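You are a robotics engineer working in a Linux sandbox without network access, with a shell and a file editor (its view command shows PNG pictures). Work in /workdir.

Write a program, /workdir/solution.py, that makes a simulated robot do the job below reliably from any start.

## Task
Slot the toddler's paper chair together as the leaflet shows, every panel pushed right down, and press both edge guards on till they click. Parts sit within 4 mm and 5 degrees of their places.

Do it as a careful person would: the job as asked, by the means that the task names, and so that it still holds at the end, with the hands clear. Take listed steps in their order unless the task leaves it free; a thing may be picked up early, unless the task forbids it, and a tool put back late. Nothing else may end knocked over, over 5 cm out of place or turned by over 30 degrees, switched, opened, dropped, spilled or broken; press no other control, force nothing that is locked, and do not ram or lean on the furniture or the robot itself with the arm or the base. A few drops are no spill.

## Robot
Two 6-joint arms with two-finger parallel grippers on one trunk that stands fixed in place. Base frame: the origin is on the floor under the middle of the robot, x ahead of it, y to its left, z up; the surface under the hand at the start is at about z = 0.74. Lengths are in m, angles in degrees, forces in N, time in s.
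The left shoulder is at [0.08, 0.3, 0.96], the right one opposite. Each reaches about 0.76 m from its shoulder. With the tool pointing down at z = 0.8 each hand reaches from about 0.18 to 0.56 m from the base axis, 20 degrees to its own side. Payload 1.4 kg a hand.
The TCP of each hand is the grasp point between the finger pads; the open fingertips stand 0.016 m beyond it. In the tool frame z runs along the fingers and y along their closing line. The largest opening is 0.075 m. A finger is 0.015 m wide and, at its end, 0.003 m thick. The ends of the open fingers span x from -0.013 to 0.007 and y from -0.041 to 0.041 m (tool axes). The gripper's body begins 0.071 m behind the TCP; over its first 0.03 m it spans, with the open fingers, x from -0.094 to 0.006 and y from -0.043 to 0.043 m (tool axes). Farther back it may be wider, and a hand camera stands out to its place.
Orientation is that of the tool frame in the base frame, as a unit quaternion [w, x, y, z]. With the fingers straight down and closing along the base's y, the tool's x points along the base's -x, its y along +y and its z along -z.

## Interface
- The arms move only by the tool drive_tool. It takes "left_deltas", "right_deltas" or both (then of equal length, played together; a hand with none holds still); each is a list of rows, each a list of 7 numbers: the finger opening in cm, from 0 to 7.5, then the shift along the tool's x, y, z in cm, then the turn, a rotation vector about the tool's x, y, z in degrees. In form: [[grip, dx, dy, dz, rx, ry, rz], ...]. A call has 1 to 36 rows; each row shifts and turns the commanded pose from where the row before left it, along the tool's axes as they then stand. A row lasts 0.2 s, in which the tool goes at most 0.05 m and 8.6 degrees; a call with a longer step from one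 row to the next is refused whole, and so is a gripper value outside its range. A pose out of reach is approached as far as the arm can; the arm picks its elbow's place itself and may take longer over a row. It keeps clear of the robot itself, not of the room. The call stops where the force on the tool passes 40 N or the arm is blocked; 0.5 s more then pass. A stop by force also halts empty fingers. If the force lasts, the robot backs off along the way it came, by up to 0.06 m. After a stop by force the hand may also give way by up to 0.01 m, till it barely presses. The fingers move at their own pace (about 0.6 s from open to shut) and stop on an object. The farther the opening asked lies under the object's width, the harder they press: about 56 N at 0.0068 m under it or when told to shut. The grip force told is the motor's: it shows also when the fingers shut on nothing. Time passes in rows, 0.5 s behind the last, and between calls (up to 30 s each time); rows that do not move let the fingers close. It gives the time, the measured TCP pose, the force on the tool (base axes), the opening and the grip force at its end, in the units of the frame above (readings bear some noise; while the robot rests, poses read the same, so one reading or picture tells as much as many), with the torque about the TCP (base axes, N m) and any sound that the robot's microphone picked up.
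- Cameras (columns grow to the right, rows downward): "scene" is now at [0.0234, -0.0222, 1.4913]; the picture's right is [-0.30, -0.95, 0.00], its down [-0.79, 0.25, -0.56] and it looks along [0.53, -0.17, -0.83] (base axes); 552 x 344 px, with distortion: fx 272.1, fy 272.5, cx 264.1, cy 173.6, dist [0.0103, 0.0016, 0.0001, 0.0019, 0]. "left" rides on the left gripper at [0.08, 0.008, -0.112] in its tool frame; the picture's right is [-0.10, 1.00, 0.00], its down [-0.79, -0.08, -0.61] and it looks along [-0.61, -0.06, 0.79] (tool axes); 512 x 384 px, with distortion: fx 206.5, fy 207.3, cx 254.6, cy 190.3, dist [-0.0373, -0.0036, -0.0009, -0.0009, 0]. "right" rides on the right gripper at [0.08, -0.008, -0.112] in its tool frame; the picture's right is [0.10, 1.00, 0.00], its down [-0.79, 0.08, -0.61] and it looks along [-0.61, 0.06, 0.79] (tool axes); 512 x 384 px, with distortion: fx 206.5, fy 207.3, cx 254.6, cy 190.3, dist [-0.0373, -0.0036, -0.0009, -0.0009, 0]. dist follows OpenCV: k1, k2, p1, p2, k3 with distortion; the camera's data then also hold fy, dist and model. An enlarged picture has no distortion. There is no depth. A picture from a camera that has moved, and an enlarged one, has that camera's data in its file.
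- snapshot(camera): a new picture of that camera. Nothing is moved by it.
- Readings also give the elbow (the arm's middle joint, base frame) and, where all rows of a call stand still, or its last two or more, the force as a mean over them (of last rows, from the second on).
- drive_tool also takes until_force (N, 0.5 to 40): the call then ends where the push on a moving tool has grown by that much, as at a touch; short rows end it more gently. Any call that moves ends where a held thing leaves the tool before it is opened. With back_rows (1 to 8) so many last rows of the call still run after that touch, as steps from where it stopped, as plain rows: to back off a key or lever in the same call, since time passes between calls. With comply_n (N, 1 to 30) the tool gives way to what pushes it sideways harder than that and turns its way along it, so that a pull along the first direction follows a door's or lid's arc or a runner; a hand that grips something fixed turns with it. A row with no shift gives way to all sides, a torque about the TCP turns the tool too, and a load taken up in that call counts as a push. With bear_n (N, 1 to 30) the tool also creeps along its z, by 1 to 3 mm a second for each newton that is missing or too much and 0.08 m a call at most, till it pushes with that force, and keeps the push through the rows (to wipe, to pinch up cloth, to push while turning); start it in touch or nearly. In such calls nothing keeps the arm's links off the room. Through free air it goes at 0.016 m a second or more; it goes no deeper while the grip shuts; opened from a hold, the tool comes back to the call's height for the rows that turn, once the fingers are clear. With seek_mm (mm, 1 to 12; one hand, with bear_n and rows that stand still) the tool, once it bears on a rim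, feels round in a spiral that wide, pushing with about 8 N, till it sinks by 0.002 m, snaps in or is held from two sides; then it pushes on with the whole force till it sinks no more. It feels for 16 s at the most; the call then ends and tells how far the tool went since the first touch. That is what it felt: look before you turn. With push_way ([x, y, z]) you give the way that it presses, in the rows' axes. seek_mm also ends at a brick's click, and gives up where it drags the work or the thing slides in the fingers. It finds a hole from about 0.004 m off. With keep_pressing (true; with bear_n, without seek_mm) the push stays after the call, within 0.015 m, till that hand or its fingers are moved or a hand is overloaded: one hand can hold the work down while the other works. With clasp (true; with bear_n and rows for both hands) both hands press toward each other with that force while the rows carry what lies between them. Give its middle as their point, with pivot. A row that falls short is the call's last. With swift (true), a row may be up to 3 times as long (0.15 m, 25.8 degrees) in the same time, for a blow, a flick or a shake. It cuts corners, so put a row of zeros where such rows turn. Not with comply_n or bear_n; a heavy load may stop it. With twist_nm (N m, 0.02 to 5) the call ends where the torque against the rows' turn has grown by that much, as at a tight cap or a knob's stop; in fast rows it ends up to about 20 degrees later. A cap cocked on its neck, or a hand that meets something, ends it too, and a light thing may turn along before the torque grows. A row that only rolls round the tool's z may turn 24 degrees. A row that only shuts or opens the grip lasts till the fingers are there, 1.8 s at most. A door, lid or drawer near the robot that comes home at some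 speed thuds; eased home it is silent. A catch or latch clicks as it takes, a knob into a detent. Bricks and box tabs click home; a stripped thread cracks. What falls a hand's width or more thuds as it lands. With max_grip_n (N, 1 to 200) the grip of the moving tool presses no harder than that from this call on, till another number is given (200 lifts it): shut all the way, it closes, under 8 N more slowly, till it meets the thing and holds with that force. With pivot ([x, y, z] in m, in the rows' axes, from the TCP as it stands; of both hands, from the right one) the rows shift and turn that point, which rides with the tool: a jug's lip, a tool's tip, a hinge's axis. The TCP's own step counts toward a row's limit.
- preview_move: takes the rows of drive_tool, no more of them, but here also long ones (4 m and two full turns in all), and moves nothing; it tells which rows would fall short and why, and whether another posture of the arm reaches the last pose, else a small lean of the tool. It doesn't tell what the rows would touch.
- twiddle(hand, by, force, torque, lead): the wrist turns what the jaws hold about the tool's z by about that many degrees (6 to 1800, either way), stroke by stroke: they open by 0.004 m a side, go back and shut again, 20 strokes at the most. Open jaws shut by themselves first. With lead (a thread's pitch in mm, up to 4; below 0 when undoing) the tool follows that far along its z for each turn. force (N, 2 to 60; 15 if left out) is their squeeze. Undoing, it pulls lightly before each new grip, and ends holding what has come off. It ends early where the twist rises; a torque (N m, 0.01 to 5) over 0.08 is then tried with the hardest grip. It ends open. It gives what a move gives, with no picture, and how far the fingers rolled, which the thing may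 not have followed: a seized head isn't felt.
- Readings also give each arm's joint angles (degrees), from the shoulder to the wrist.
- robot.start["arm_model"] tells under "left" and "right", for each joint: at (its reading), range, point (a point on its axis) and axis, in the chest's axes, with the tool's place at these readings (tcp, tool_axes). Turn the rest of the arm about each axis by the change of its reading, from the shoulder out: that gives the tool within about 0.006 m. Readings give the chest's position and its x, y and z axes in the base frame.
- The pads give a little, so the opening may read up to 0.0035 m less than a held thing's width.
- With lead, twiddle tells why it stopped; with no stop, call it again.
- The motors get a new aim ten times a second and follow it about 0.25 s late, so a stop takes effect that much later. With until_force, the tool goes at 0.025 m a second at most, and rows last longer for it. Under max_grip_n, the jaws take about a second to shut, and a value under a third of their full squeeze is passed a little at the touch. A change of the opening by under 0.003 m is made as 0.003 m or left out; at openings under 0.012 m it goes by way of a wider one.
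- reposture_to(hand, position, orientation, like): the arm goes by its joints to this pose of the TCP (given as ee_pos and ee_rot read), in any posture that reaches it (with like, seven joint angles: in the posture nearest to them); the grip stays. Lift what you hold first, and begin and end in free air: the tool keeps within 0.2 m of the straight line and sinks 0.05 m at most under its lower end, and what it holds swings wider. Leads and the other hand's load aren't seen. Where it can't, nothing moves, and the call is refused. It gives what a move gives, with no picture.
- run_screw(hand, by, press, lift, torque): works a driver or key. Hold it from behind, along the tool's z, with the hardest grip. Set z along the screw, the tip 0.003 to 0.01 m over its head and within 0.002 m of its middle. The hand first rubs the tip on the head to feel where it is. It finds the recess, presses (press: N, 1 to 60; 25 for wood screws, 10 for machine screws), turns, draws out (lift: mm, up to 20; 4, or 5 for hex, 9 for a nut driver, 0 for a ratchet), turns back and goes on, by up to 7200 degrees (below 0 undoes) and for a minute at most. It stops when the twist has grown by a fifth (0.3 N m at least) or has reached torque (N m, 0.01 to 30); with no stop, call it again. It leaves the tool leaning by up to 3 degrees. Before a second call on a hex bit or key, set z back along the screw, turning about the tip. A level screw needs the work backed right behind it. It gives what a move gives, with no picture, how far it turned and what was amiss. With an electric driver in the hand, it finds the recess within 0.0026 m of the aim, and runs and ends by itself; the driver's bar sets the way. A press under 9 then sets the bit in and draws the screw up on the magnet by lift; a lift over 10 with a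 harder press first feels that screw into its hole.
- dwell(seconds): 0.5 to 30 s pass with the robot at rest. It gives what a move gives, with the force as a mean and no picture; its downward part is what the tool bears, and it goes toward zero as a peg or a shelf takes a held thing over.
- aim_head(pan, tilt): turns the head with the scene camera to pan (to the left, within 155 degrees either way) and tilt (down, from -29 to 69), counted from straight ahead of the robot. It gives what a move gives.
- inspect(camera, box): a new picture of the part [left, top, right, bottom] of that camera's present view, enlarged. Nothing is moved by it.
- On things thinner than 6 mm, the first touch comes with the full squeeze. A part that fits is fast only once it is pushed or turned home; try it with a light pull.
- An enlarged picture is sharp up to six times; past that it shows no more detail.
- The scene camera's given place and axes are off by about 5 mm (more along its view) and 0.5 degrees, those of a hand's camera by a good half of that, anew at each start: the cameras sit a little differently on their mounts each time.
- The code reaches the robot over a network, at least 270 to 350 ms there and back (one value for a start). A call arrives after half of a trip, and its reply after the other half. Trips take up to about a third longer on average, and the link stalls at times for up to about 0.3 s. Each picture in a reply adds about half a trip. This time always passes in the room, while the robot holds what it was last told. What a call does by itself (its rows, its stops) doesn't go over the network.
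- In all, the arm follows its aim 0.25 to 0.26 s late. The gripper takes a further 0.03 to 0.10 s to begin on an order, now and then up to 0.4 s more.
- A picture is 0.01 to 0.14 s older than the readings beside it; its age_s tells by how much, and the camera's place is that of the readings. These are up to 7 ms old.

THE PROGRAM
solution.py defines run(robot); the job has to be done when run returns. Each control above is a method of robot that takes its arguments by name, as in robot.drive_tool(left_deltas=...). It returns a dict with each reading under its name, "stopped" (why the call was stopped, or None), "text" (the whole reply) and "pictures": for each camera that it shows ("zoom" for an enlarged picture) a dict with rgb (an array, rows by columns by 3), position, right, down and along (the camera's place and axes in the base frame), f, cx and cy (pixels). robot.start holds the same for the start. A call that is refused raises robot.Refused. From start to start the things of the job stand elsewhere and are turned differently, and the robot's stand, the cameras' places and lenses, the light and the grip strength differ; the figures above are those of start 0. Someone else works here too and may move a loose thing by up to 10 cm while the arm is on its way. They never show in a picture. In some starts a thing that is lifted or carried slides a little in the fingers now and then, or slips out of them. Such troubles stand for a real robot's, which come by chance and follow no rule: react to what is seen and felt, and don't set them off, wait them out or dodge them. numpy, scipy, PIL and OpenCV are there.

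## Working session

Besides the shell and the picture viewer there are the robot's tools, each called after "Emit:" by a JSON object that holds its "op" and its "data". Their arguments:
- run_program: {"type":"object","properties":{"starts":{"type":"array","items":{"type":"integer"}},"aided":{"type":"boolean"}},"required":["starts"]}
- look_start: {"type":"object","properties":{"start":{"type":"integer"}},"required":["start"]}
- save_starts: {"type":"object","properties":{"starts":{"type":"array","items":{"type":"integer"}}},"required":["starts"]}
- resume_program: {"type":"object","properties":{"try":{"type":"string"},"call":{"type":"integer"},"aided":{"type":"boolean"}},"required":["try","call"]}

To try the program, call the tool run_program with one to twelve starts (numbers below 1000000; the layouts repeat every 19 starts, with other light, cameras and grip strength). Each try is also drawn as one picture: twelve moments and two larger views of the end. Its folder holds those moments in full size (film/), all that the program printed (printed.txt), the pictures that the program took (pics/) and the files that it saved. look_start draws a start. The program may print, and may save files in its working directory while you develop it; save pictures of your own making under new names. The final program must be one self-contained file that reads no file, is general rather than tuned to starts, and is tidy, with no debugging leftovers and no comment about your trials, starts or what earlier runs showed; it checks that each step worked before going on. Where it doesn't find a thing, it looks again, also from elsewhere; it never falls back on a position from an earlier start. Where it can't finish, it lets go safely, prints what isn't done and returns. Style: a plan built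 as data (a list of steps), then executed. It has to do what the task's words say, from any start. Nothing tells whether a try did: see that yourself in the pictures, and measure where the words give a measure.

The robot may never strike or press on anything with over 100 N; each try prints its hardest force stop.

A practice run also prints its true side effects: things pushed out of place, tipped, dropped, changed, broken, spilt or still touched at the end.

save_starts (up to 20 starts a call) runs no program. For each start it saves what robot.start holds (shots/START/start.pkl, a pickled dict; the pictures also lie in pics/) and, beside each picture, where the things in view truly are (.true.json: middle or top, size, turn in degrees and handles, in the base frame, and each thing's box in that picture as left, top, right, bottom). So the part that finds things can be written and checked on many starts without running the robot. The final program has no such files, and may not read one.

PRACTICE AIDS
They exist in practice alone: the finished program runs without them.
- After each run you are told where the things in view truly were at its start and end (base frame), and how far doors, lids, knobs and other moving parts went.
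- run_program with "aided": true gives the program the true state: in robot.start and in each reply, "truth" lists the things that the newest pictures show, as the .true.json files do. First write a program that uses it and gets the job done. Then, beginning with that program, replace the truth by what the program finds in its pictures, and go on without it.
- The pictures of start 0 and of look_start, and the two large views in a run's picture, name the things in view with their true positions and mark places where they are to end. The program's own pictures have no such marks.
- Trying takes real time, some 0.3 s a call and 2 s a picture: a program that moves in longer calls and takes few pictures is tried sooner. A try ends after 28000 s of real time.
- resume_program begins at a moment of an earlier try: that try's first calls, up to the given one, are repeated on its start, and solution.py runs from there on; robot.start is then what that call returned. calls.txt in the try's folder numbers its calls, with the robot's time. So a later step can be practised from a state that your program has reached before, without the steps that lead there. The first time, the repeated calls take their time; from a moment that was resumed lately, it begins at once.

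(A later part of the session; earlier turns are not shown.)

```bash
cd /workdir; wc -l dev/src/*.py
```

```text
    73 dev/src/10_base.py
   130 dev/src/20_shapes.py
   340 dev/src/30_vision.py
   158 dev/src/40_arm.py
   143 dev/src/45_fallen.py
   310 dev/src/50_hand.py
   297 dev/src/60_cell.py
   296 dev/src/65_grips.py
   228 dev/src/70_panels.py
   128 dev/src/75_slats.py
   266 dev/src/80_guards.py
    89 dev/src/85_frame.py
   116 dev/src/90_run.py
  2574 total
```

```bash
cd /workdir/dev; cat src/10_base.py src/20_shapes.py
```

```text
"""Slots the toddler's paper chair together and presses its two edge guards on.

Every part is found by fitting its outline to pictures of the head and hand cameras.
The same fit tells where a hand and what it holds truly are, and steers them.
"""
import collections
import contextlib
import functools
import itertools

import cv2
import numpy as np
from scipy.spatial.transform import Rotation

cv2.setNumThreads(1)

MM = 0.001
DEG = np.pi / 180
X, Y, Z = np.eye(3)


# ---------------------------------------------------------------- poses

def pose(turn=None, at=None):
    """A 4 x 4 pose from a rotation (matrix or vector) and a position."""
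    T = np.eye(4)
    if turn is not None:
        turn = np.asarray(turn, float)
        T[:3, :3] = turn if turn.ndim == 2 else cv2.Rodrigues(turn)[0]
    if at is not None:
        T[:3, 3] = at
    return T


def shift(at):
    return pose(None, at)


def inverse(T):
    return pose(T[:3, :3].T, -T[:3, :3].T @ T[:3, 3])


def apply(T, points):
    return np.asarray(points) @ T[:3, :3].T + T[:3, 3]


def turn_of(T):
    return Rotation.from_matrix(T[:3, :3]).as_rotvec()


def twist(A, B):
    """Shift and turn that lead from pose A to pose B, in the axes of A."""
    D = inverse(A) @ B
    return np.r_[D[:3, 3], turn_of(D)]


def moved(T, step):
    return T @ pose(step[3:], step[:3])


def heading(T):
    return np.arctan2(T[1, 0], T[0, 0])


def unit(v):
    return v / np.maximum(np.linalg.norm(v, axis=-1, keepdims=True), 1e-12)


def spread(shift_mm, turn_deg):
    """Standard deviations of a pose, each given once or per axis."""
    return np.r_[np.broadcast_to(shift_mm, 3) * MM, np.broadcast_to(turn_deg, 3) * DEG]


# ---------------------------------------------------------------- shapes (given in mm)

class Shape:
    """Solid boxes, and short pieces of the edges that a camera may see."""

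    def __init__(self, boxes, edges=(), piece=9.0, skin=4.0):
        self.skin = skin * MM  # how deep within the boxes an edge may lie
        self.boxes = np.array(boxes, float).reshape(-1, 3, 2).transpose(0, 2, 1) * MM
        self.hull = np.array([self.boxes[:, 0].min(0), self.boxes[:, 1].max(0)])
        self.corners = np.array(list(itertools.product(*self.hull.T)))
        random, sizes = np.random.default_rng(0), self.boxes[:, 1] - self.boxes[:, 0]
        which = random.choice(len(sizes), 48, p=sizes.prod(1) / sizes.prod(1).sum())
        self.inside = self.boxes[which, 0] + sizes[which] * random.uniform(0.1, 0.9, (48, 3))
        lines = [np.linspace(a, b, int((b - a) / 0.018) + 2) for a, b in self.hull.T + [2 * MM, -2 * MM]]
        self.balls = np.array([(*p, 2 * MM) for p in itertools.product(*lines)
                               if any(v in (line[0], line[-1]) for v, line in zip(p, lines))])
        pieces = []
        for a, b, face1, face2 in edges:
            count = max(1, round(np.linalg.norm(b - a) / piece))
            pieces += [(a + (b - a) * (k + 0.5) / count, 0.42 * (b - a) / count, face1, face2) for k in range(count)]
        pieces = np.array(pieces, float).reshape(-1, 4, 3)
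        self.middle, self.half, self.faces = pieces[:, 0] * MM, pieces[:, 1] * MM, pieces[:, 2:]
        self.at_end = (abs(self.middle[:, 0]) > self.hull[1, 0] - 4 * MM) & (abs(unit(self.half)[:, 0]) < 0.8)


def slotted(x0, x1, z, slots=()):
    """The corners of a level rim; each slot is (middle, width, height of its end)."""
    rim = [(x0, z)]
    for x, width, end in slots:
        rim += [(x - width / 2, z), (x - width / 2, end), (x + width / 2, end), (x + width / 2, z)]
    return rim + [(x1, z)]


def board(top, bottom, middle=0.0, axes=(X, Y, Z), thick=6.0, chamfer=3.0, rims=None):
    """Boxes and edges of a board cut along two rims; rims limits its edges to a range of heights."""
    along, across, up = axes
    boxes, edges, outline = [], [], []
    cuts = sorted({x for x, _ in top + bottom})
    for a, b in zip(cuts, cuts[1:]):
        low, high = ([z for x, z in rim if x <= a][-1] for rim in (bottom, top))
        ends = [along * a + across * (middle - thick / 2) + up * low, along * b + across * (middle + thick / 2) + up * high]
        boxes.append(np.sort(ends, axis=0).T)
    corners = np.array(top + bottom[::-1], float)
    for before, corner, after in zip(np.roll(corners, 1, 0), corners, np.roll(corners, -1, 0)):
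        into, out = unit(corner - before), unit(after - corner)
        convex = into[0] * out[1] < into[1] * out[0]
        outline += [corner - chamfer * into, corner + chamfer * out] if convex and chamfer else [corner]
    points = np.array(outline) @ [along, up] + across * middle
    ways = unit(np.roll(outline, -1, 0) - outline)
    normals = np.c_[-ways[:, 1], ways[:, 0]] @ [along, up]
    side = across * thick / 2
    for k, (a, b) in enumerate(zip(points, np.roll(points, -1, 0))):
        if rims and max(a @ up, b @ up) > rims:
            continue
        edges.append((a - side, a + side, normals[k - 1], normals[k]))
        if np.linalg.norm(b - a) > 4.5:
            edges += [(a + s * side, b + s * side, normals[k], s * across) for s in (-1, 1)]
    return boxes, edges


def block(x, y, z):
    return board(slotted(*x, z[1]), slotted(*x, z[0]), sum(y) / 2, thick=y[1] - y[0], chamfer=0)


def joined(*pieces, **options):
    return Shape([b for boxes, _ in pieces for b in boxes], [e for _, edges in pieces for e in edges], **options)


SEAT, SEAT_TOP = 154.0, 160.0
SIDE_Y = 120.0
BAR_X = (-108.5, 41.5)
RIB_Y = (-60.0, 0.0, 60.0)
CHANNEL_X = (-108.5, -58.5, -8.5, 41.5)
SLAT_X = (83.5, 105.5, 127.5)
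SLAT_FOOT = (186.0, 240.0, 294.0)
POST_TOP = 344.0
PLATE = 9.0


def frame_shape():
    notch = SEAT - 25
    top = slotted(-148.5, 69.5, SEAT, [(-129.5, 8, notch), (BAR_X[0], 8, SEAT - 45), (-83.5, 16, notch),
                                       (-33.5, 16, notch), (16.5, 16, notch), (BAR_X[1], 8, SEAT - 45),
                                       (62.5, 8, notch)])
    for x0, x1, z, x, foot in zip((69.5, 92.5, 114.5), (92.5, 114.5, 148.5), (214, 268, POST_TOP), SLAT_X, SLAT_FOOT):
        top += slotted(x0, x1, z, [(x, 8, foot)])
    sides = [board(top, slotted(-148.5, 148.5, 0), y) for y in (-SIDE_Y, SIDE_Y)]
    back = board(slotted(-117, 117, BACK_TOP), slotted(-117, 117, 0), BACK_X, (Y, X, Z), chamfer=0)
    return joined(*sides, back)


def channel_shape():
    foot = slotted(-146, 146, -26.5, [(x, 8, -4.5) for x in range(-120, 121, 60)])
    legs = [board(slotted(-146, 146, 26.5), foot, y, rims=20) for y in (-21, 21)]
    top = block((-146, 146), (-24, 24), (20.5, 26.5))
    upper = [e for e in top[1] if min(e[0][2], e[1][2]) > 26]
    ends = [(np.array([x, y, -23.5]), np.array([x, y, 26.5]), np.sign(x) * X, np.sign(abs(y) - 21) * np.sign(y) * Y)
            for x in (-146, 146) for y in (-24, -18, 18, 24)]
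    return joined(*legs, (top[0], upper + ends))


def guard_shape():
    profile = board(slotted(-6.3, 6.3, 8.3), slotted(-6.3, 6.3, -8.3, [(0, 7.2, 4.3)]), 0, (Y, X, Z), 35.6, 0)
    return joined(profile, piece=4.0, skin=0.1)


BACK_X, BACK_TOP = 143.5, 260.0
FRAME = frame_shape()
BAR = joined(board(slotted(-146, 146, 45, [(x, 8, 10) for x in RIB_Y]),
                   slotted(-146, 146, -45, [(x, 8, 0) for x in (-SIDE_Y, SIDE_Y)])))
RIB = joined(board(slotted(-108, 108, 35, [(-96, 8, 10), (-50, 16, 10), (0, 16, 10), (50, 16, 10), (96, 8, 10)]),
                   slotted(-108, 108, -35, [(x, 8, 0) for x in (-75, 75)])))
SLAT = joined(board(slotted(-146, 146, 26), slotted(-146, 146, -26, [(x, 8, -10) for x in (-SIDE_Y, SIDE_Y)])))
CHANNEL = channel_shape()
GUARD = guard_shape()
STAND = joined(block((-155, 155), (-140, 140), (0, PLATE)),
               *(block((x - 8, x + 8), (max(y - 13, -135), min(y + 13, 135)), (PLATE, 25))
                 for x in (-12, 84) for y in range(-136, 137, 34)))


class Body:
    """A thing at a pose; on is the body that it is slotted into, or the hand that holds it."""

    def __init__(self, name, shape, T, colour="brown", on=None):
        self.name, self.shape, self.T, self.colour, self.on = name, shape, T, colour, on

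    def corners(self):
        return apply(self.T, self.shape.corners)
```

```bash
cd /workdir/dev; cat src/30_vision.py src/40_arm.py
```

```text
# ---------------------------------------------------------------- fitting outlines to pictures

DIRECTIONS = 12
COLOURS = {  # log red / green, log green / blue, and how far each may be off
    "brown": (0.17, 0.28, 0.11, 0.14), "red": (0.58, 0.62, 0.22, 0.3), "yellow": (0.2, 1.0, 0.18, 0.35),
    "green": (-0.5, 0.37, 0.2, 0.2), "grey": (0.0, -0.03, 0.07, 0.1), "table": (-0.12, 0.07, 0.08, 0.1)}


def camera_pose(picture):
    axes = np.array([picture["right"], picture["down"], picture["along"]]).T
    return pose(Rotation.from_matrix(axes).as_matrix(), picture["position"])


class View:
    """An undistorted picture, its camera's pose and the bodies that may hide something in it."""

    def __init__(self, picture, T, covers=()):
        self.T, self.covers = T, list(covers)
        self.f, self.centre = picture["f"], np.array([picture["cx"], picture["cy"]])
        self.rgb = picture["rgb"]
        if "dist" in picture:
            lens = np.array([[self.f, 0, picture["cx"]], [0, picture["fy"], picture["cy"]], [0, 0, 1]])
            even = lens.copy()
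            even[1, 1] = self.f
            self.rgb = cv2.undistort(self.rgb, lens, np.array(picture["dist"]), None, even)
        self.size = np.array(self.rgb.shape[1::-1])
        self.tones = cv2.GaussianBlur(np.log(self.rgb.astype(np.float32) + 12), (0, 0), 0.8)
        self.maps = {}

    def project(self, points):
        local = (points - self.T[:3, 3]) @ self.T[:3, :3]
        return self.f * local[..., :2] / np.maximum(local[..., 2:], 0.01) + self.centre

    def rays(self, pixels):
        return np.c_[(np.reshape(pixels, (-1, 2)) - self.centre) / self.f, np.ones(np.size(pixels) // 2)] @ self.T[:3, :3].T

    def on_level(self, pixels, z):
        rays = self.rays(pixels)
        return self.T[:3, 3] + rays * (z - self.T[2, 3]) / rays[:, 2:]

    def box_round(self, points, most):
        """The part of the picture that shows these points, enlarged at most so many times."""
        pixels = self.project(points)
        half = self.size / 2 * np.clip(((np.ptp(pixels, axis=0) + 12) / self.size).max(), 1 / most, 1)
        middle = ((pixels.max(0) + pixels.min(0)) / 2).clip(half, self.size - half)
        return np.r_[middle - half, middle + half].astype(int).tolist()

    def holds(self, pixels, margin=3):
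        return ((pixels > margin) & (pixels < self.size - 1 - margin)).all(-1)

    def colour_map(self, colour):
        if colour not in self.maps:
            warm, pale, warm_off, pale_off = COLOURS[colour]
            r, g, b = cv2.split(self.tones)
            self.maps[colour] = np.exp(-0.5 * (((r - g - warm) / warm_off) ** 2 + ((g - b - pale) / pale_off) ** 2) ** 2)
        return self.maps[colour]

    def blank(self, colour, bodies, z):
        """Takes out of a colour's map what the bodies cover of a level."""
        pixels = np.argwhere(self.colour_map(colour) > 0.02)[:, ::-1]
        columns, rows = pixels[hidden(self.on_level(pixels, z), self.T[:3, 3], bodies)].T
        self.maps[colour][rows, columns] = 0

    def at(self, layer, points):
        pixels = np.clip(self.project(points) + 0.5, 0, self.size - 1).astype(int)
        return layer[pixels[..., 1], pixels[..., 0]]

    def colour_at(self, colour, points):
        return self.at(self.colour_map(colour), points)

    def edge_maps(self, blur):
        """For each direction, how strongly the picture shows an edge that runs that way."""
        if 0 not in self.maps:
            gx, gy = (cv2.Sobel(self.tones, cv2.CV_32F, *d, scale=1 / 8) for d in ((1, 0), (0, 1)))
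            layers = []
            for angle in np.arange(DIRECTIONS) * np.pi / DIRECTIONS:
                c, s = np.cos(angle), np.sin(angle)
                line = cv2.warpAffine(np.outer(np.arange(9) == 4, np.ones(9)).astype(np.float32),
                                      cv2.getRotationMatrix2D((4, 4), -angle / DEG, 1), (9, 9))
                step = cv2.filter2D(cv2.addWeighted(gy, c, gx, -s, 0), -1, line / line.sum())
                step = np.sqrt(cv2.transform(step * step, np.ones((1, 3))))
                layers.append(step * step / (step * step + 0.04 ** 2))
            layers = np.array(layers)
            self.maps[0] = layers - 0.7 * layers.mean(0)
        if blur not in self.maps:
            self.maps[blur] = np.array([np.pad(cv2.GaussianBlur(m, (0, 0), blur)[1:-1, 1:-1], 1) for m in self.maps[0]])
        return self.maps[blur]

    def profiles(self, pixels, halves, reach):
        """Edge strength across each piece of edge, in half pixels from -reach to reach."""
        normals = unit(halves) @ [[0, 1], [-1, 0]]
        steps = np.arange(-reach - 1.5, reach + 1.6, 0.5)
        grid = (pixels[:, None, None] + normals[:, None, None] * steps[:, None, None]
                + halves[:, None, None] * np.linspace(-1, 1, 7)[:, None])
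        grid = grid.reshape(len(pixels), -1, 2).astype(np.float32)
        strips = cv2.remap(self.tones, grid, None, cv2.INTER_LINEAR, borderMode=cv2.BORDER_REPLICATE)
        strips = strips.reshape(len(pixels), len(steps), 7, 3)
        tone = np.concatenate([strips.mean(2), 1.5 * strips[..., 0].std(2)[..., None]], axis=2)
        return normals, np.linalg.norm(tone[:, 4:] - tone[:, :-4], axis=2) / 2


class Freedom:
    """Bodies and cameras that may have moved together, about a pivot pose, by about sigma."""

    def __init__(self, members, pivot, sigma):
        self.members, self.pivot, self.sigma = list(members), pose(turn_of(pivot), pivot[:3, 3]), sigma
        self.gone, self.home = np.zeros(6), self.pivot

    def move_to(self, pivot):
        self.move(twist(self.pivot, pivot))
        self.gone = twist(self.home, self.pivot)

    def move(self, step):
        motion = moved(self.pivot, step) @ inverse(self.pivot)
        for member in self.members:
            member.T = motion @ member.T
        self.pivot = moved(self.pivot, step)
        self.gone += step

    def sign(self, body, view):
        return (body in self.members) - (view in self.members)


def hidden(points, eye, bodies):
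    """Which points have a box of one of the bodies between them and the eye."""
    result = np.zeros(len(points), bool)

    def crosses(start, ray, length, boxes):
        near, far = np.full((len(start), len(boxes)), body.shape.skin), length[:, None]
        for k in range(3):
            a, b = ((boxes[:, end, k] - start[:, k, None]) / ray[:, k, None] for end in (0, 1))
            near, far = np.maximum(near, np.minimum(a, b)), np.minimum(far, np.maximum(a, b))
        return (near < far).any(1)

    for body in dict.fromkeys(bodies):
        local = inverse(body.T)
        start = apply(local, points)
        ray = apply(local, eye) - start
        length = np.linalg.norm(ray, axis=1)
        ray = ray / length[:, None] + 1e-9
        near = np.flatnonzero(~result & crosses(start, ray, length, body.shape.hull[None]))
        result[near] = crosses(start[near], ray[near], length[near], body.shape.boxes + [[0.2 * MM], [-0.2 * MM]])
    return result


def seen_edges(view, body, bodies, margin=3):
    """Indices of the body's pieces of edge that the view should show."""
    shape, eye = body.shape, view.T[:3, 3]
    points = apply(body.T, shape.middle)
    pixels = view.project(points)
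    toward = unit(apply(inverse(body.T), eye) - shape.middle)
    facing = (shape.faces * toward[:, None]).sum(2).max(1) > 0.02
    ahead = (points - eye) @ view.T[:3, 2] > 0.03
    long = np.linalg.norm(view.project(apply(body.T, shape.middle + shape.half)) - pixels, axis=1) > 0.7
    index = np.flatnonzero(facing & ahead & long & view.holds(pixels, margin))
    return index[~hidden(points[index], eye, list(bodies) + view.covers)]


def edge_score(view, points, angles, blur):
    """Mean edge strength under candidate sets of points (candidates, points, 3)."""
    pixels = np.clip(view.project(points) + 0.5, 0, view.size - 1).astype(int)
    layer = np.round(angles * DIRECTIONS / np.pi).astype(int) % DIRECTIONS
    return view.edge_maps(blur)[layer, pixels[..., 1], pixels[..., 0]].mean(-1)


def search(freedom, views, bodies, others=(), tries=1500):
    """Moves one freedom to where its edges best meet those of the pictures, within about 3 sigma."""
    random = np.random.default_rng(0)
    groups = []
    for view in views:
        parts = [(freedom.sign(b, view), b, seen_edges(view, b, [*bodies, *others]))
                 for b in bodies if freedom.sign(b, view)]
        if sum(len(index) for *_, index in parts) < 12:
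            continue
        points = np.vstack([apply(b.T, b.shape.middle[index]) for _, b, index in parts])
        tips = np.vstack([apply(b.T, (b.shape.middle + b.shape.half)[index]) for _, b, index in parts])
        way = view.project(tips) - view.project(points)
        angles = np.arctan2(way[:, 1], way[:, 0]) % np.pi
        alike = np.cos(2 * (angles[:, None] - angles[None, ::4])) > 0.8
        rarity = 1 / np.sqrt(1 + alike.sum(1))
        pick = random.choice(len(points), min(220, len(points)), replace=False, p=rarity / rarity.sum())
        groups.append((view, parts[0][0], apply(inverse(freedom.pivot), points[pick]), angles[pick]))
    if not groups:
        return

    def score(steps, blur):
        turns = Rotation.from_rotvec(steps[:, 3:]).as_matrix()
        total = -0.004 * (((steps + freedom.gone) / freedom.sigma) ** 2).sum(1)
        for view, sign, points, angles in groups:
            if sign > 0:
                points = points @ turns.transpose(0, 2, 1) + steps[:, None, :3]
            else:
                points = (points - steps[:, None, :3]) @ turns
            total += edge_score(view, apply(freedom.pivot, points), angles, blur) * min(1, len(angles) / 120)
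        return total

    steps = random.normal(size=(tries, 6)) * freedom.sigma - freedom.gone
    steps[0] = 0
    for blur, keep, scatter in ((4, 60, 0.4), (4, 40, 0.25), (2, 25, 0.15), (2, 15, 0.08), (1, 8, 0.04)):
        best = steps[np.argsort(-score(steps, blur))[:keep]]
        children = best[random.integers(keep, size=tries // 3)]
        mixed = (best[random.integers(keep, size=len(children))] - best[random.integers(keep, size=len(children))])
        steps = np.vstack([best, children + random.normal(size=children.shape) * freedom.sigma * scatter * 0.5
                           + mixed * random.random((len(children), 1)) * 0.6])
    freedom.move(steps[score(steps, 1).argmax()])


def refine(freedoms, views, bodies, others=(), reaches=(5, 4, 3, 2, 2, 2)):
    """Least squares on the nearest edges. Returns the freedoms' covariances."""
    sigma = np.concatenate([f.sigma for f in freedoms])
    everything = [*bodies, *others]
    for k, reach in enumerate(reaches):
        if k in (0, 3):
            seen = [(view, body, seen_edges(view, body, everything)) for view in views for body in bodies
                    if any(f.sign(body, view) for f in freedoms)]
        normal = np.diag(sigma ** -2.0)
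        right = -np.concatenate([f.gone for f in freedoms]) / sigma ** 2
        for view, body, index in seen:
            if not len(index):
                continue
            points, normals, offsets, weights = edge_offsets(view, body, index, reach)
            local = (points - view.T[:3, 3]) @ view.T[:3, :3]
            slope = np.c_[normals, -(normals * local[:, :2]).sum(1) / local[:, 2]] * view.f / local[:, 2:]
            slope = slope @ view.T[:3, :3].T
            rows = np.hstack([f.sign(body, view) * np.hstack([slope @ f.pivot[:3, :3], np.cross(
                points - f.pivot[:3, 3], slope) @ f.pivot[:3, :3]]) for f in freedoms])
            weights = weights / (1 + (offsets / (0.35 * reach)) ** 2) / 1.2 ** 2
            normal += rows.T @ (rows * weights[:, None])
            right += rows.T @ (offsets * weights)
        step = np.linalg.solve(normal, right)
        for k, freedom in enumerate(freedoms):
            freedom.move(step[6 * k:6 * k + 6])
    return np.sqrt(np.diag(np.linalg.inv(normal))).reshape(-1, 6)


def edge_offsets(view, body, index, reach):
    """For pieces of edge: where they are, their normals in the picture, how far off the picture's edge is, its weight."""
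    points = apply(body.T, body.shape.middle[index])
    pixels = view.project(points)
    halves = view.project(apply(body.T, (body.shape.middle + body.shape.half)[index])) - pixels
    normals, strength = view.profiles(pixels, halves, reach)
    before, here, after = strength[:, :-2], strength[:, 1:-1], strength[:, 2:]
    steps = np.arange(-reach, reach + 0.1, 0.5)
    clear = here ** 2 / (here ** 2 + 0.04 ** 2) * ((here > before) & (here >= after) & (here > 0.015))
    rows, best = np.arange(len(index)), (clear * np.sqrt(here) * np.exp(-(steps / reach) ** 2)).argmax(1)
    before, here, after = before[rows, best], here[rows, best], after[rows, best]
    offsets = steps[best] + 0.25 * (after - before) / np.maximum(2 * here - before - after, 1e-6) * (clear[rows, best] > 0)
    return points, normals, offsets, clear[rows, best]


def agreement(views, bodies, others, ends_only=False):
    """The share of the bodies' visible edges that the pictures show in their place, and their number."""
    hits = []
    for view, body in itertools.product(views, bodies):
        index = seen_edges(view, body, [body, *(b for b in others if b is not body)])
        index = index[body.shape.at_end[index]] if ends_only else index
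        if len(index):
            _, _, offsets, weights = edge_offsets(view, body, index, 3)
            hits += list((abs(offsets) < 1.1) & (weights > 0.25))
    return (np.mean(hits) if hits else 0.0), len(hits)


def match(freedom, views, bodies, others, widths, enough):
    """Fits one freedom, searching ever more widely till enough of the edges agree. Returns their share.

    A wider search has to do clearly better to be believed.
    """
    best, sigma = None, freedom.sigma
    for width in widths:
        freedom.move_to(freedom.home)
        freedom.sigma = sigma * width
        if width >= 1:
            search(freedom, views, bodies, others, int(1500 * width))
        refine([freedom], views, bodies, others, (3, 2, 2))
        share, count = agreement(views, bodies, [*bodies, *others])
        if best is None or share > best[0] + 0.05 + 3 / max(count, 1):
            best = share, freedom.pivot, freedom.sigma
        if best[0] >= enough:
            break
    freedom.move_to(best[1])
    freedom.sigma = best[2]
    return best[0]


def slide(view, body, others, most=0.015, step=0.5 * MM):
    """Moves a painted board along its length to where its ends and notches best bound the paint in a picture."""
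    (low, high), boxes, eye = body.shape.hull, body.shape.boxes, view.T[:3, 3]
    face = np.sign(apply(inverse(body.T), eye)[1]) * high[1]
    grid = np.array([(x, face, z) for z in np.arange(low[2] + 3 * MM, high[2] - 2 * MM, 2 * MM)
                     for x in np.arange(low[0] - most, high[0] + most, step)])
    inside = ((grid[:, None] >= boxes[:, 0]) & (grid[:, None] <= boxes[:, 1]))[..., ::2].all(2).any(1)
    points = apply(body.T, grid)
    shown = view.holds(view.project(points)) & ~hidden(points, eye, [b for b in others if b is not body] + view.covers)
    if (shown & inside).any():
        hues = np.diff(view.at(view.tones, points))
        unlike = np.linalg.norm(hues - np.median(hues[shown & inside], axis=0), axis=1)
        votes = np.clip((0.24 - unlike) / 0.1, -1, 1) * shown
        count = int(most / step)
        best = max(range(-count, count + 1), key=lambda k: np.roll(inside, k) @ votes - 0.03 * k * k)
        body.T = body.T @ shift(X * best * step)


def sweep(view, bodies, xs, ys, yaws, others=(), plain=None, roll=0.0):
    """Yields distinct poses on a level grid for the first body, with the rest riding on it, the likeliest first.

    They are clear of the others; plain gives points on the body that should all look equally bright.
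    """
    home = [b.T for b in bodies]
    rides = [pose(X * roll) @ inverse(home[0]) @ T for T in home]
    places = np.array(list(itertools.product(xs, ys, [home[0][2, 3]])))
    middle = places.mean(0)
    random, scores = np.random.default_rng(0), []
    for yaw in yaws:
        for body, ride in zip(bodies, rides):
            body.T = pose(Z * yaw, middle) @ ride
        seen = [(b, seen_edges(view, b, bodies, margin=-1000)) for b in bodies]
        points = np.vstack([apply(b.T, b.shape.middle[index]) for b, index in seen])
        way = view.project(np.vstack([apply(b.T, (b.shape.middle + b.shape.half)[index]) for b, index in seen]))
        way -= view.project(points)
        pick = random.permutation(len(points))[:160]
        offsets = (places - middle)[:, None]
        colour = np.mean([view.colour_at(b.colour, apply(b.T, b.shape.inside[:max(8, 48 // len(bodies))]) + offsets).mean(1)
                          for b in bodies], axis=0)
        score, likely = 0.3 * colour, colour > 0.5 * colour.max()
        score[likely] += edge_score(view, points[pick] + offsets[likely], np.arctan2(*way[pick].T[::-1]), 2)
        if plain is not None:
            score[likely] -= view.at(view.tones[..., 1], apply(bodies[0].T, plain) + offsets[likely]).std(1)
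        scores.append(score)
    for body, T in zip(bodies, home):
        body.T = T
    found = []
    for k in np.argsort(-np.ravel(scores))[:4000]:
        T = pose(Z * yaws[k // len(places)], places[k % len(places)])
        inside = apply(T @ rides[0], bodies[0].shape.inside)[None]
        distinct = all((abs(twist(T, other)[[0, 1, 5]]) > [0.06, 0.018, 0.15]).any() for other in found)
        if distinct and clearance(inside, np.zeros(inside.shape[1]), others)[0] > 0:
            found.append(T)
            yield T @ rides[0]


# ---------------------------------------------------------------- arms

UPPER_ARM, FOREARM, WRIST, WRIST_MOTOR = 0.264, 0.2523, 0.074, 0.075
SHOULDER_OUT, ELBOW_BEND = 0.02, 13.76 * DEG
WRIST_TO_TCP = np.array([0.044, 0.0, 0.166])
JOINTS = [0, 1, 3, 4, 5, 6]
FINGER = [(15, 5, -9, 3), (5, 6, -16, 5), (-5, 6, -26, 8), (-15, 6, -35, 12), (-25, 6, -45, 15),
          (-35, 6, -55, 19), (-45, 7, -68, 23), (-55, 8, -90, 26), (-66, 8, -96, 26)]  # z, x, x, thickness
FINGER_OUTLINE = np.array([(x, 0, z) for z, front, back, _ in FINGER[:4] for x in (front, back)]) * MM


def hand_balls(opening):
    """Balls (x, y, z, radius) that fill the gripper; the fingers' come first."""
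    balls = []
    for z, front, back, thick in FINGER:
        r = thick / 2
        for x in np.linspace(back + r, front - r, int((front - back) / max(thick, 9)) + 2):
            balls += [(x, s * (opening / MM / 2 + r), min(z, 15 - r), r) for s in (-1, 1)]
    balls += [(x, y, -83, 13) for x in (-83, -64, -44, -24, -5) for y in (-32, -11, 11, 32)]
    balls += [(-44, 0, z, 33) for z in (-115, -140, -166)] + [(-85, 0, -103, 16)]
    balls += [(x, 0, -119, 11) for x in (5, 25, 45, 65)] + [(86, 0, -115, 20)]
    return np.array(balls) * MM


@functools.lru_cache(64)
def hand_shape(opening):
    """The gripper as boxes, a little too large, to tell what it hides."""
    boxes = [((-100, 9), (-47, 47), (-97, -68)), ((-80, -10), (-34, 34), (-200, -97))]
    for (z0, *_), (z1, front, back, thick) in zip(FINGER, FINGER[1:]):
        half = opening / MM / 2
        boxes += [((back - 1, front + 1), sorted((s * (half - 1), s * (half + thick + 1))), (z1, z0 + 2)) for s in (-1, 1)]
    return Shape(boxes)


CAMERA_BOOM = Shape([((-10, 72), (-14, 14), (-127, -111)), ((70, 103), (-22, 22), (-132, -98))])
LINKS = [Shape([((-half, length / MM + 0.8 * half), (-half, half), (-half, half))])
         for length, half in ((UPPER_ARM, 62), (FOREARM, 48), (WRIST, 54), (WRIST_MOTOR, 38))]


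class Arm:
    """Kinematics of one arm, for many poses at once."""

    def __init__(self, start, side):
        model = start["arm_model"][side]
        self.side, self.sign = side, 1 if side == "left" else -1
        points = np.array(model["point"]) @ np.array(start["chest axes"]) + start["chest position"]
        self.base = np.r_[points[0, :2], points[1, 2]]
        self.limits = np.array(model["range"])[JOINTS] * DEG
        self.span = self.limits.T + np.array([[5, 55, 22, 5, 15, 5], [-6] * 6]) * DEG  # for corners of a path

    def forward(self, q):
        """Tool poses, and the places of shoulder, elbow, wrist, hand joint and that joint's motor."""
        q = np.atleast_2d(q)
        swing, tip = -self.sign * q[:, :1], q[:, 1:4].sum(1, keepdims=True)
        out = np.cos(swing) * X + np.sin(swing) * Y
        across = np.cross(Z, out)

        def way(angle):
            return np.sin(angle) * out + np.cos(angle) * Z

        shoulder = self.base + SHOULDER_OUT * out
        elbow = shoulder + UPPER_ARM * way(q[:, 1:2])
        wrist = elbow + FOREARM * way(q[:, 1:2] + q[:, 2:3] - ELBOW_BEND)
        hand = wrist + WRIST * way(tip)
        lean, roll = self.sign * (q[:, 4:5] - np.pi / 2), -self.sign * q[:, 5:]
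        z = np.cos(lean) * way(tip) + np.sin(lean) * across
        plain = np.cross(across, way(tip))
        x = np.cos(roll) * plain + np.sin(roll) * np.cross(z, plain)
        T = np.tile(np.eye(4), (len(q), 1, 1))
        T[:, :3, :3] = np.stack([x, np.cross(z, x), z], axis=2)
        T[:, :3, 3] = hand + T[:, :3, :3] @ WRIST_TO_TCP
        return T, np.stack([shoulder, elbow, wrist, hand, hand - WRIST_MOTOR * plain], axis=1)

    def solve(self, T):
        """Joint angles for tool poses, and the room left to the nearest limit (degrees, or mm of reach)."""
        T = np.reshape(T, (-1, 4, 4))
        x, z = T[:, :3, 0], T[:, :3, 2]
        hand = T[:, :3, 3] - T[:, :3, :3] @ WRIST_TO_TCP - self.base
        out = unit(hand * [1, 1, 0])
        across = np.cross(Z, out)
        tip = np.arctan2((z * out).sum(1), z[:, 2]) % (2 * np.pi)
        link = np.sin(tip)[:, None] * out + np.cos(tip)[:, None] * Z
        plain = np.cross(across, link)
        wrist = hand - WRIST * link - SHOULDER_OUT * out
        reach = np.linalg.norm(wrist, axis=1)
        bend = np.arccos(np.clip((reach ** 2 - UPPER_ARM ** 2 - FOREARM ** 2) / (2 * UPPER_ARM * FOREARM), -1, 1))
        lift = (np.arctan2((wrist * out).sum(1), wrist[:, 2])
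                - np.arctan2(FOREARM * np.sin(bend), UPPER_ARM + FOREARM * np.cos(bend)))
        q = np.c_[-self.sign * np.arctan2(out[:, 1], out[:, 0]), lift, bend + ELBOW_BEND, tip - lift - bend - ELBOW_BEND,
                  np.pi / 2 + self.sign * np.arcsin(np.clip((z * across).sum(1), -1, 1)),
                  -self.sign * np.arctan2((x * np.cross(z, plain)).sum(1), (x * plain).sum(1))]
        room = np.minimum(q - self.limits[:, 0], self.limits[:, 1] - q) / DEG - [0, 0, 0, 0, 8, 0]
        return q, np.minimum(room.min(1), (UPPER_ARM + FOREARM - reach) / MM / 2)

    def comfort(self, T):
        """The room left to the limits, and to postures that reach far across the trunk or lean far back."""
        q, room = self.solve(T)
        return np.min([room, 80 - q[:, 0] / DEG, 45 + q[:, 1] / DEG], axis=0)

    def slopes(self, q):
        """How the tool shifts and turns, in its own axes, with each joint."""
        poses = self.forward(q + np.vstack([np.zeros(6), 1e-4 * np.eye(6)]))[0]
        return np.array([twist(poses[0], T) for T in poses[1:]]).T / 1e-4

    def link_balls(self, joints):
        """Balls along the links, from the places of the joints."""
        rows = [(0, 0.0, 60), (0, 0.35, 50), (0, 0.7, 55), (1, 0.0, 65), (1, 0.25, 50), (1, 0.5, 40), (1, 0.75, 38),
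                (2, 0.0, 44), (2, 0.6, 48), (3, 0.55, 38), (3, 1.0, 40)]
        return (np.stack([joints[:, k] * (1 - s) + joints[:, k + 1] * s for k, s, _ in rows], axis=1),
                np.array([r for *_, r in rows]) * MM)

    def link_bodies(self, q):
        """The links as boxes, to tell what they hide."""
        joints = self.forward(q)[1][0]
        across = unit(np.cross(Z, joints[0] - self.base))
        return [Body("link", link, pose(np.c_[unit(b - a), across, np.cross(unit(b - a), across)], a))
                for a, b, link in zip(joints, joints[1:], LINKS)]


def clearance(centres, radii, bodies, far=0.04):
    """For each set of balls (sets, balls, 3): its least distance from the bodies, up to far."""
    least = np.full(len(centres), far)
    low, high = centres.min((0, 1)) - radii.max() - far, centres.max((0, 1)) + radii.max() + far
    for body in bodies:
        corners = body.corners()
        if (corners.min(0) > high).any() or (corners.max(0) < low).any():
            continue
        local = apply(inverse(body.T), centres)
        hull = body.shape.hull
        sets, balls = np.nonzero((np.maximum(hull[0] - local, local - hull[1]).max(2) < radii + far))
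        if len(sets):
            near = local[sets, balls][:, None]
            outside = np.maximum(body.shape.boxes[:, 0] - near, near - body.shape.boxes[:, 1])
            apart = np.linalg.norm(outside.clip(0), axis=2) + outside.max(2).clip(None, 0)
            np.minimum.at(least, sets, apart.min(1) - radii[balls])
    return least


def overlap(body, others):
    """The share of a body that lies within the outer bounds of others."""
    points = apply(body.T, body.shape.inside)
    return sum(np.mean(((local > other.shape.hull[0]) & (local < other.shape.hull[1])).all(1))
               for other in others for local in [apply(inverse(other.T), points)])


def carried(T, balls):
    """Where balls that ride on the tool are at each of its poses."""
    return balls[:, :3] @ T[:, :3, :3].transpose(0, 2, 1) + T[:, None, :3, 3]


DOWNWARD = np.array([[-1.0, 0, 0], [0, 1, 0], [0, 0, -1]])


def top_grip(at, tilt, spin=0.0):
    """A tool pose in a part's axes: fingers down and closing along y, tipped toward x, spun about the vertical."""
    return pose(Z * spin, at) @ pose(-Y * tilt) @ pose(DOWNWARD)
```

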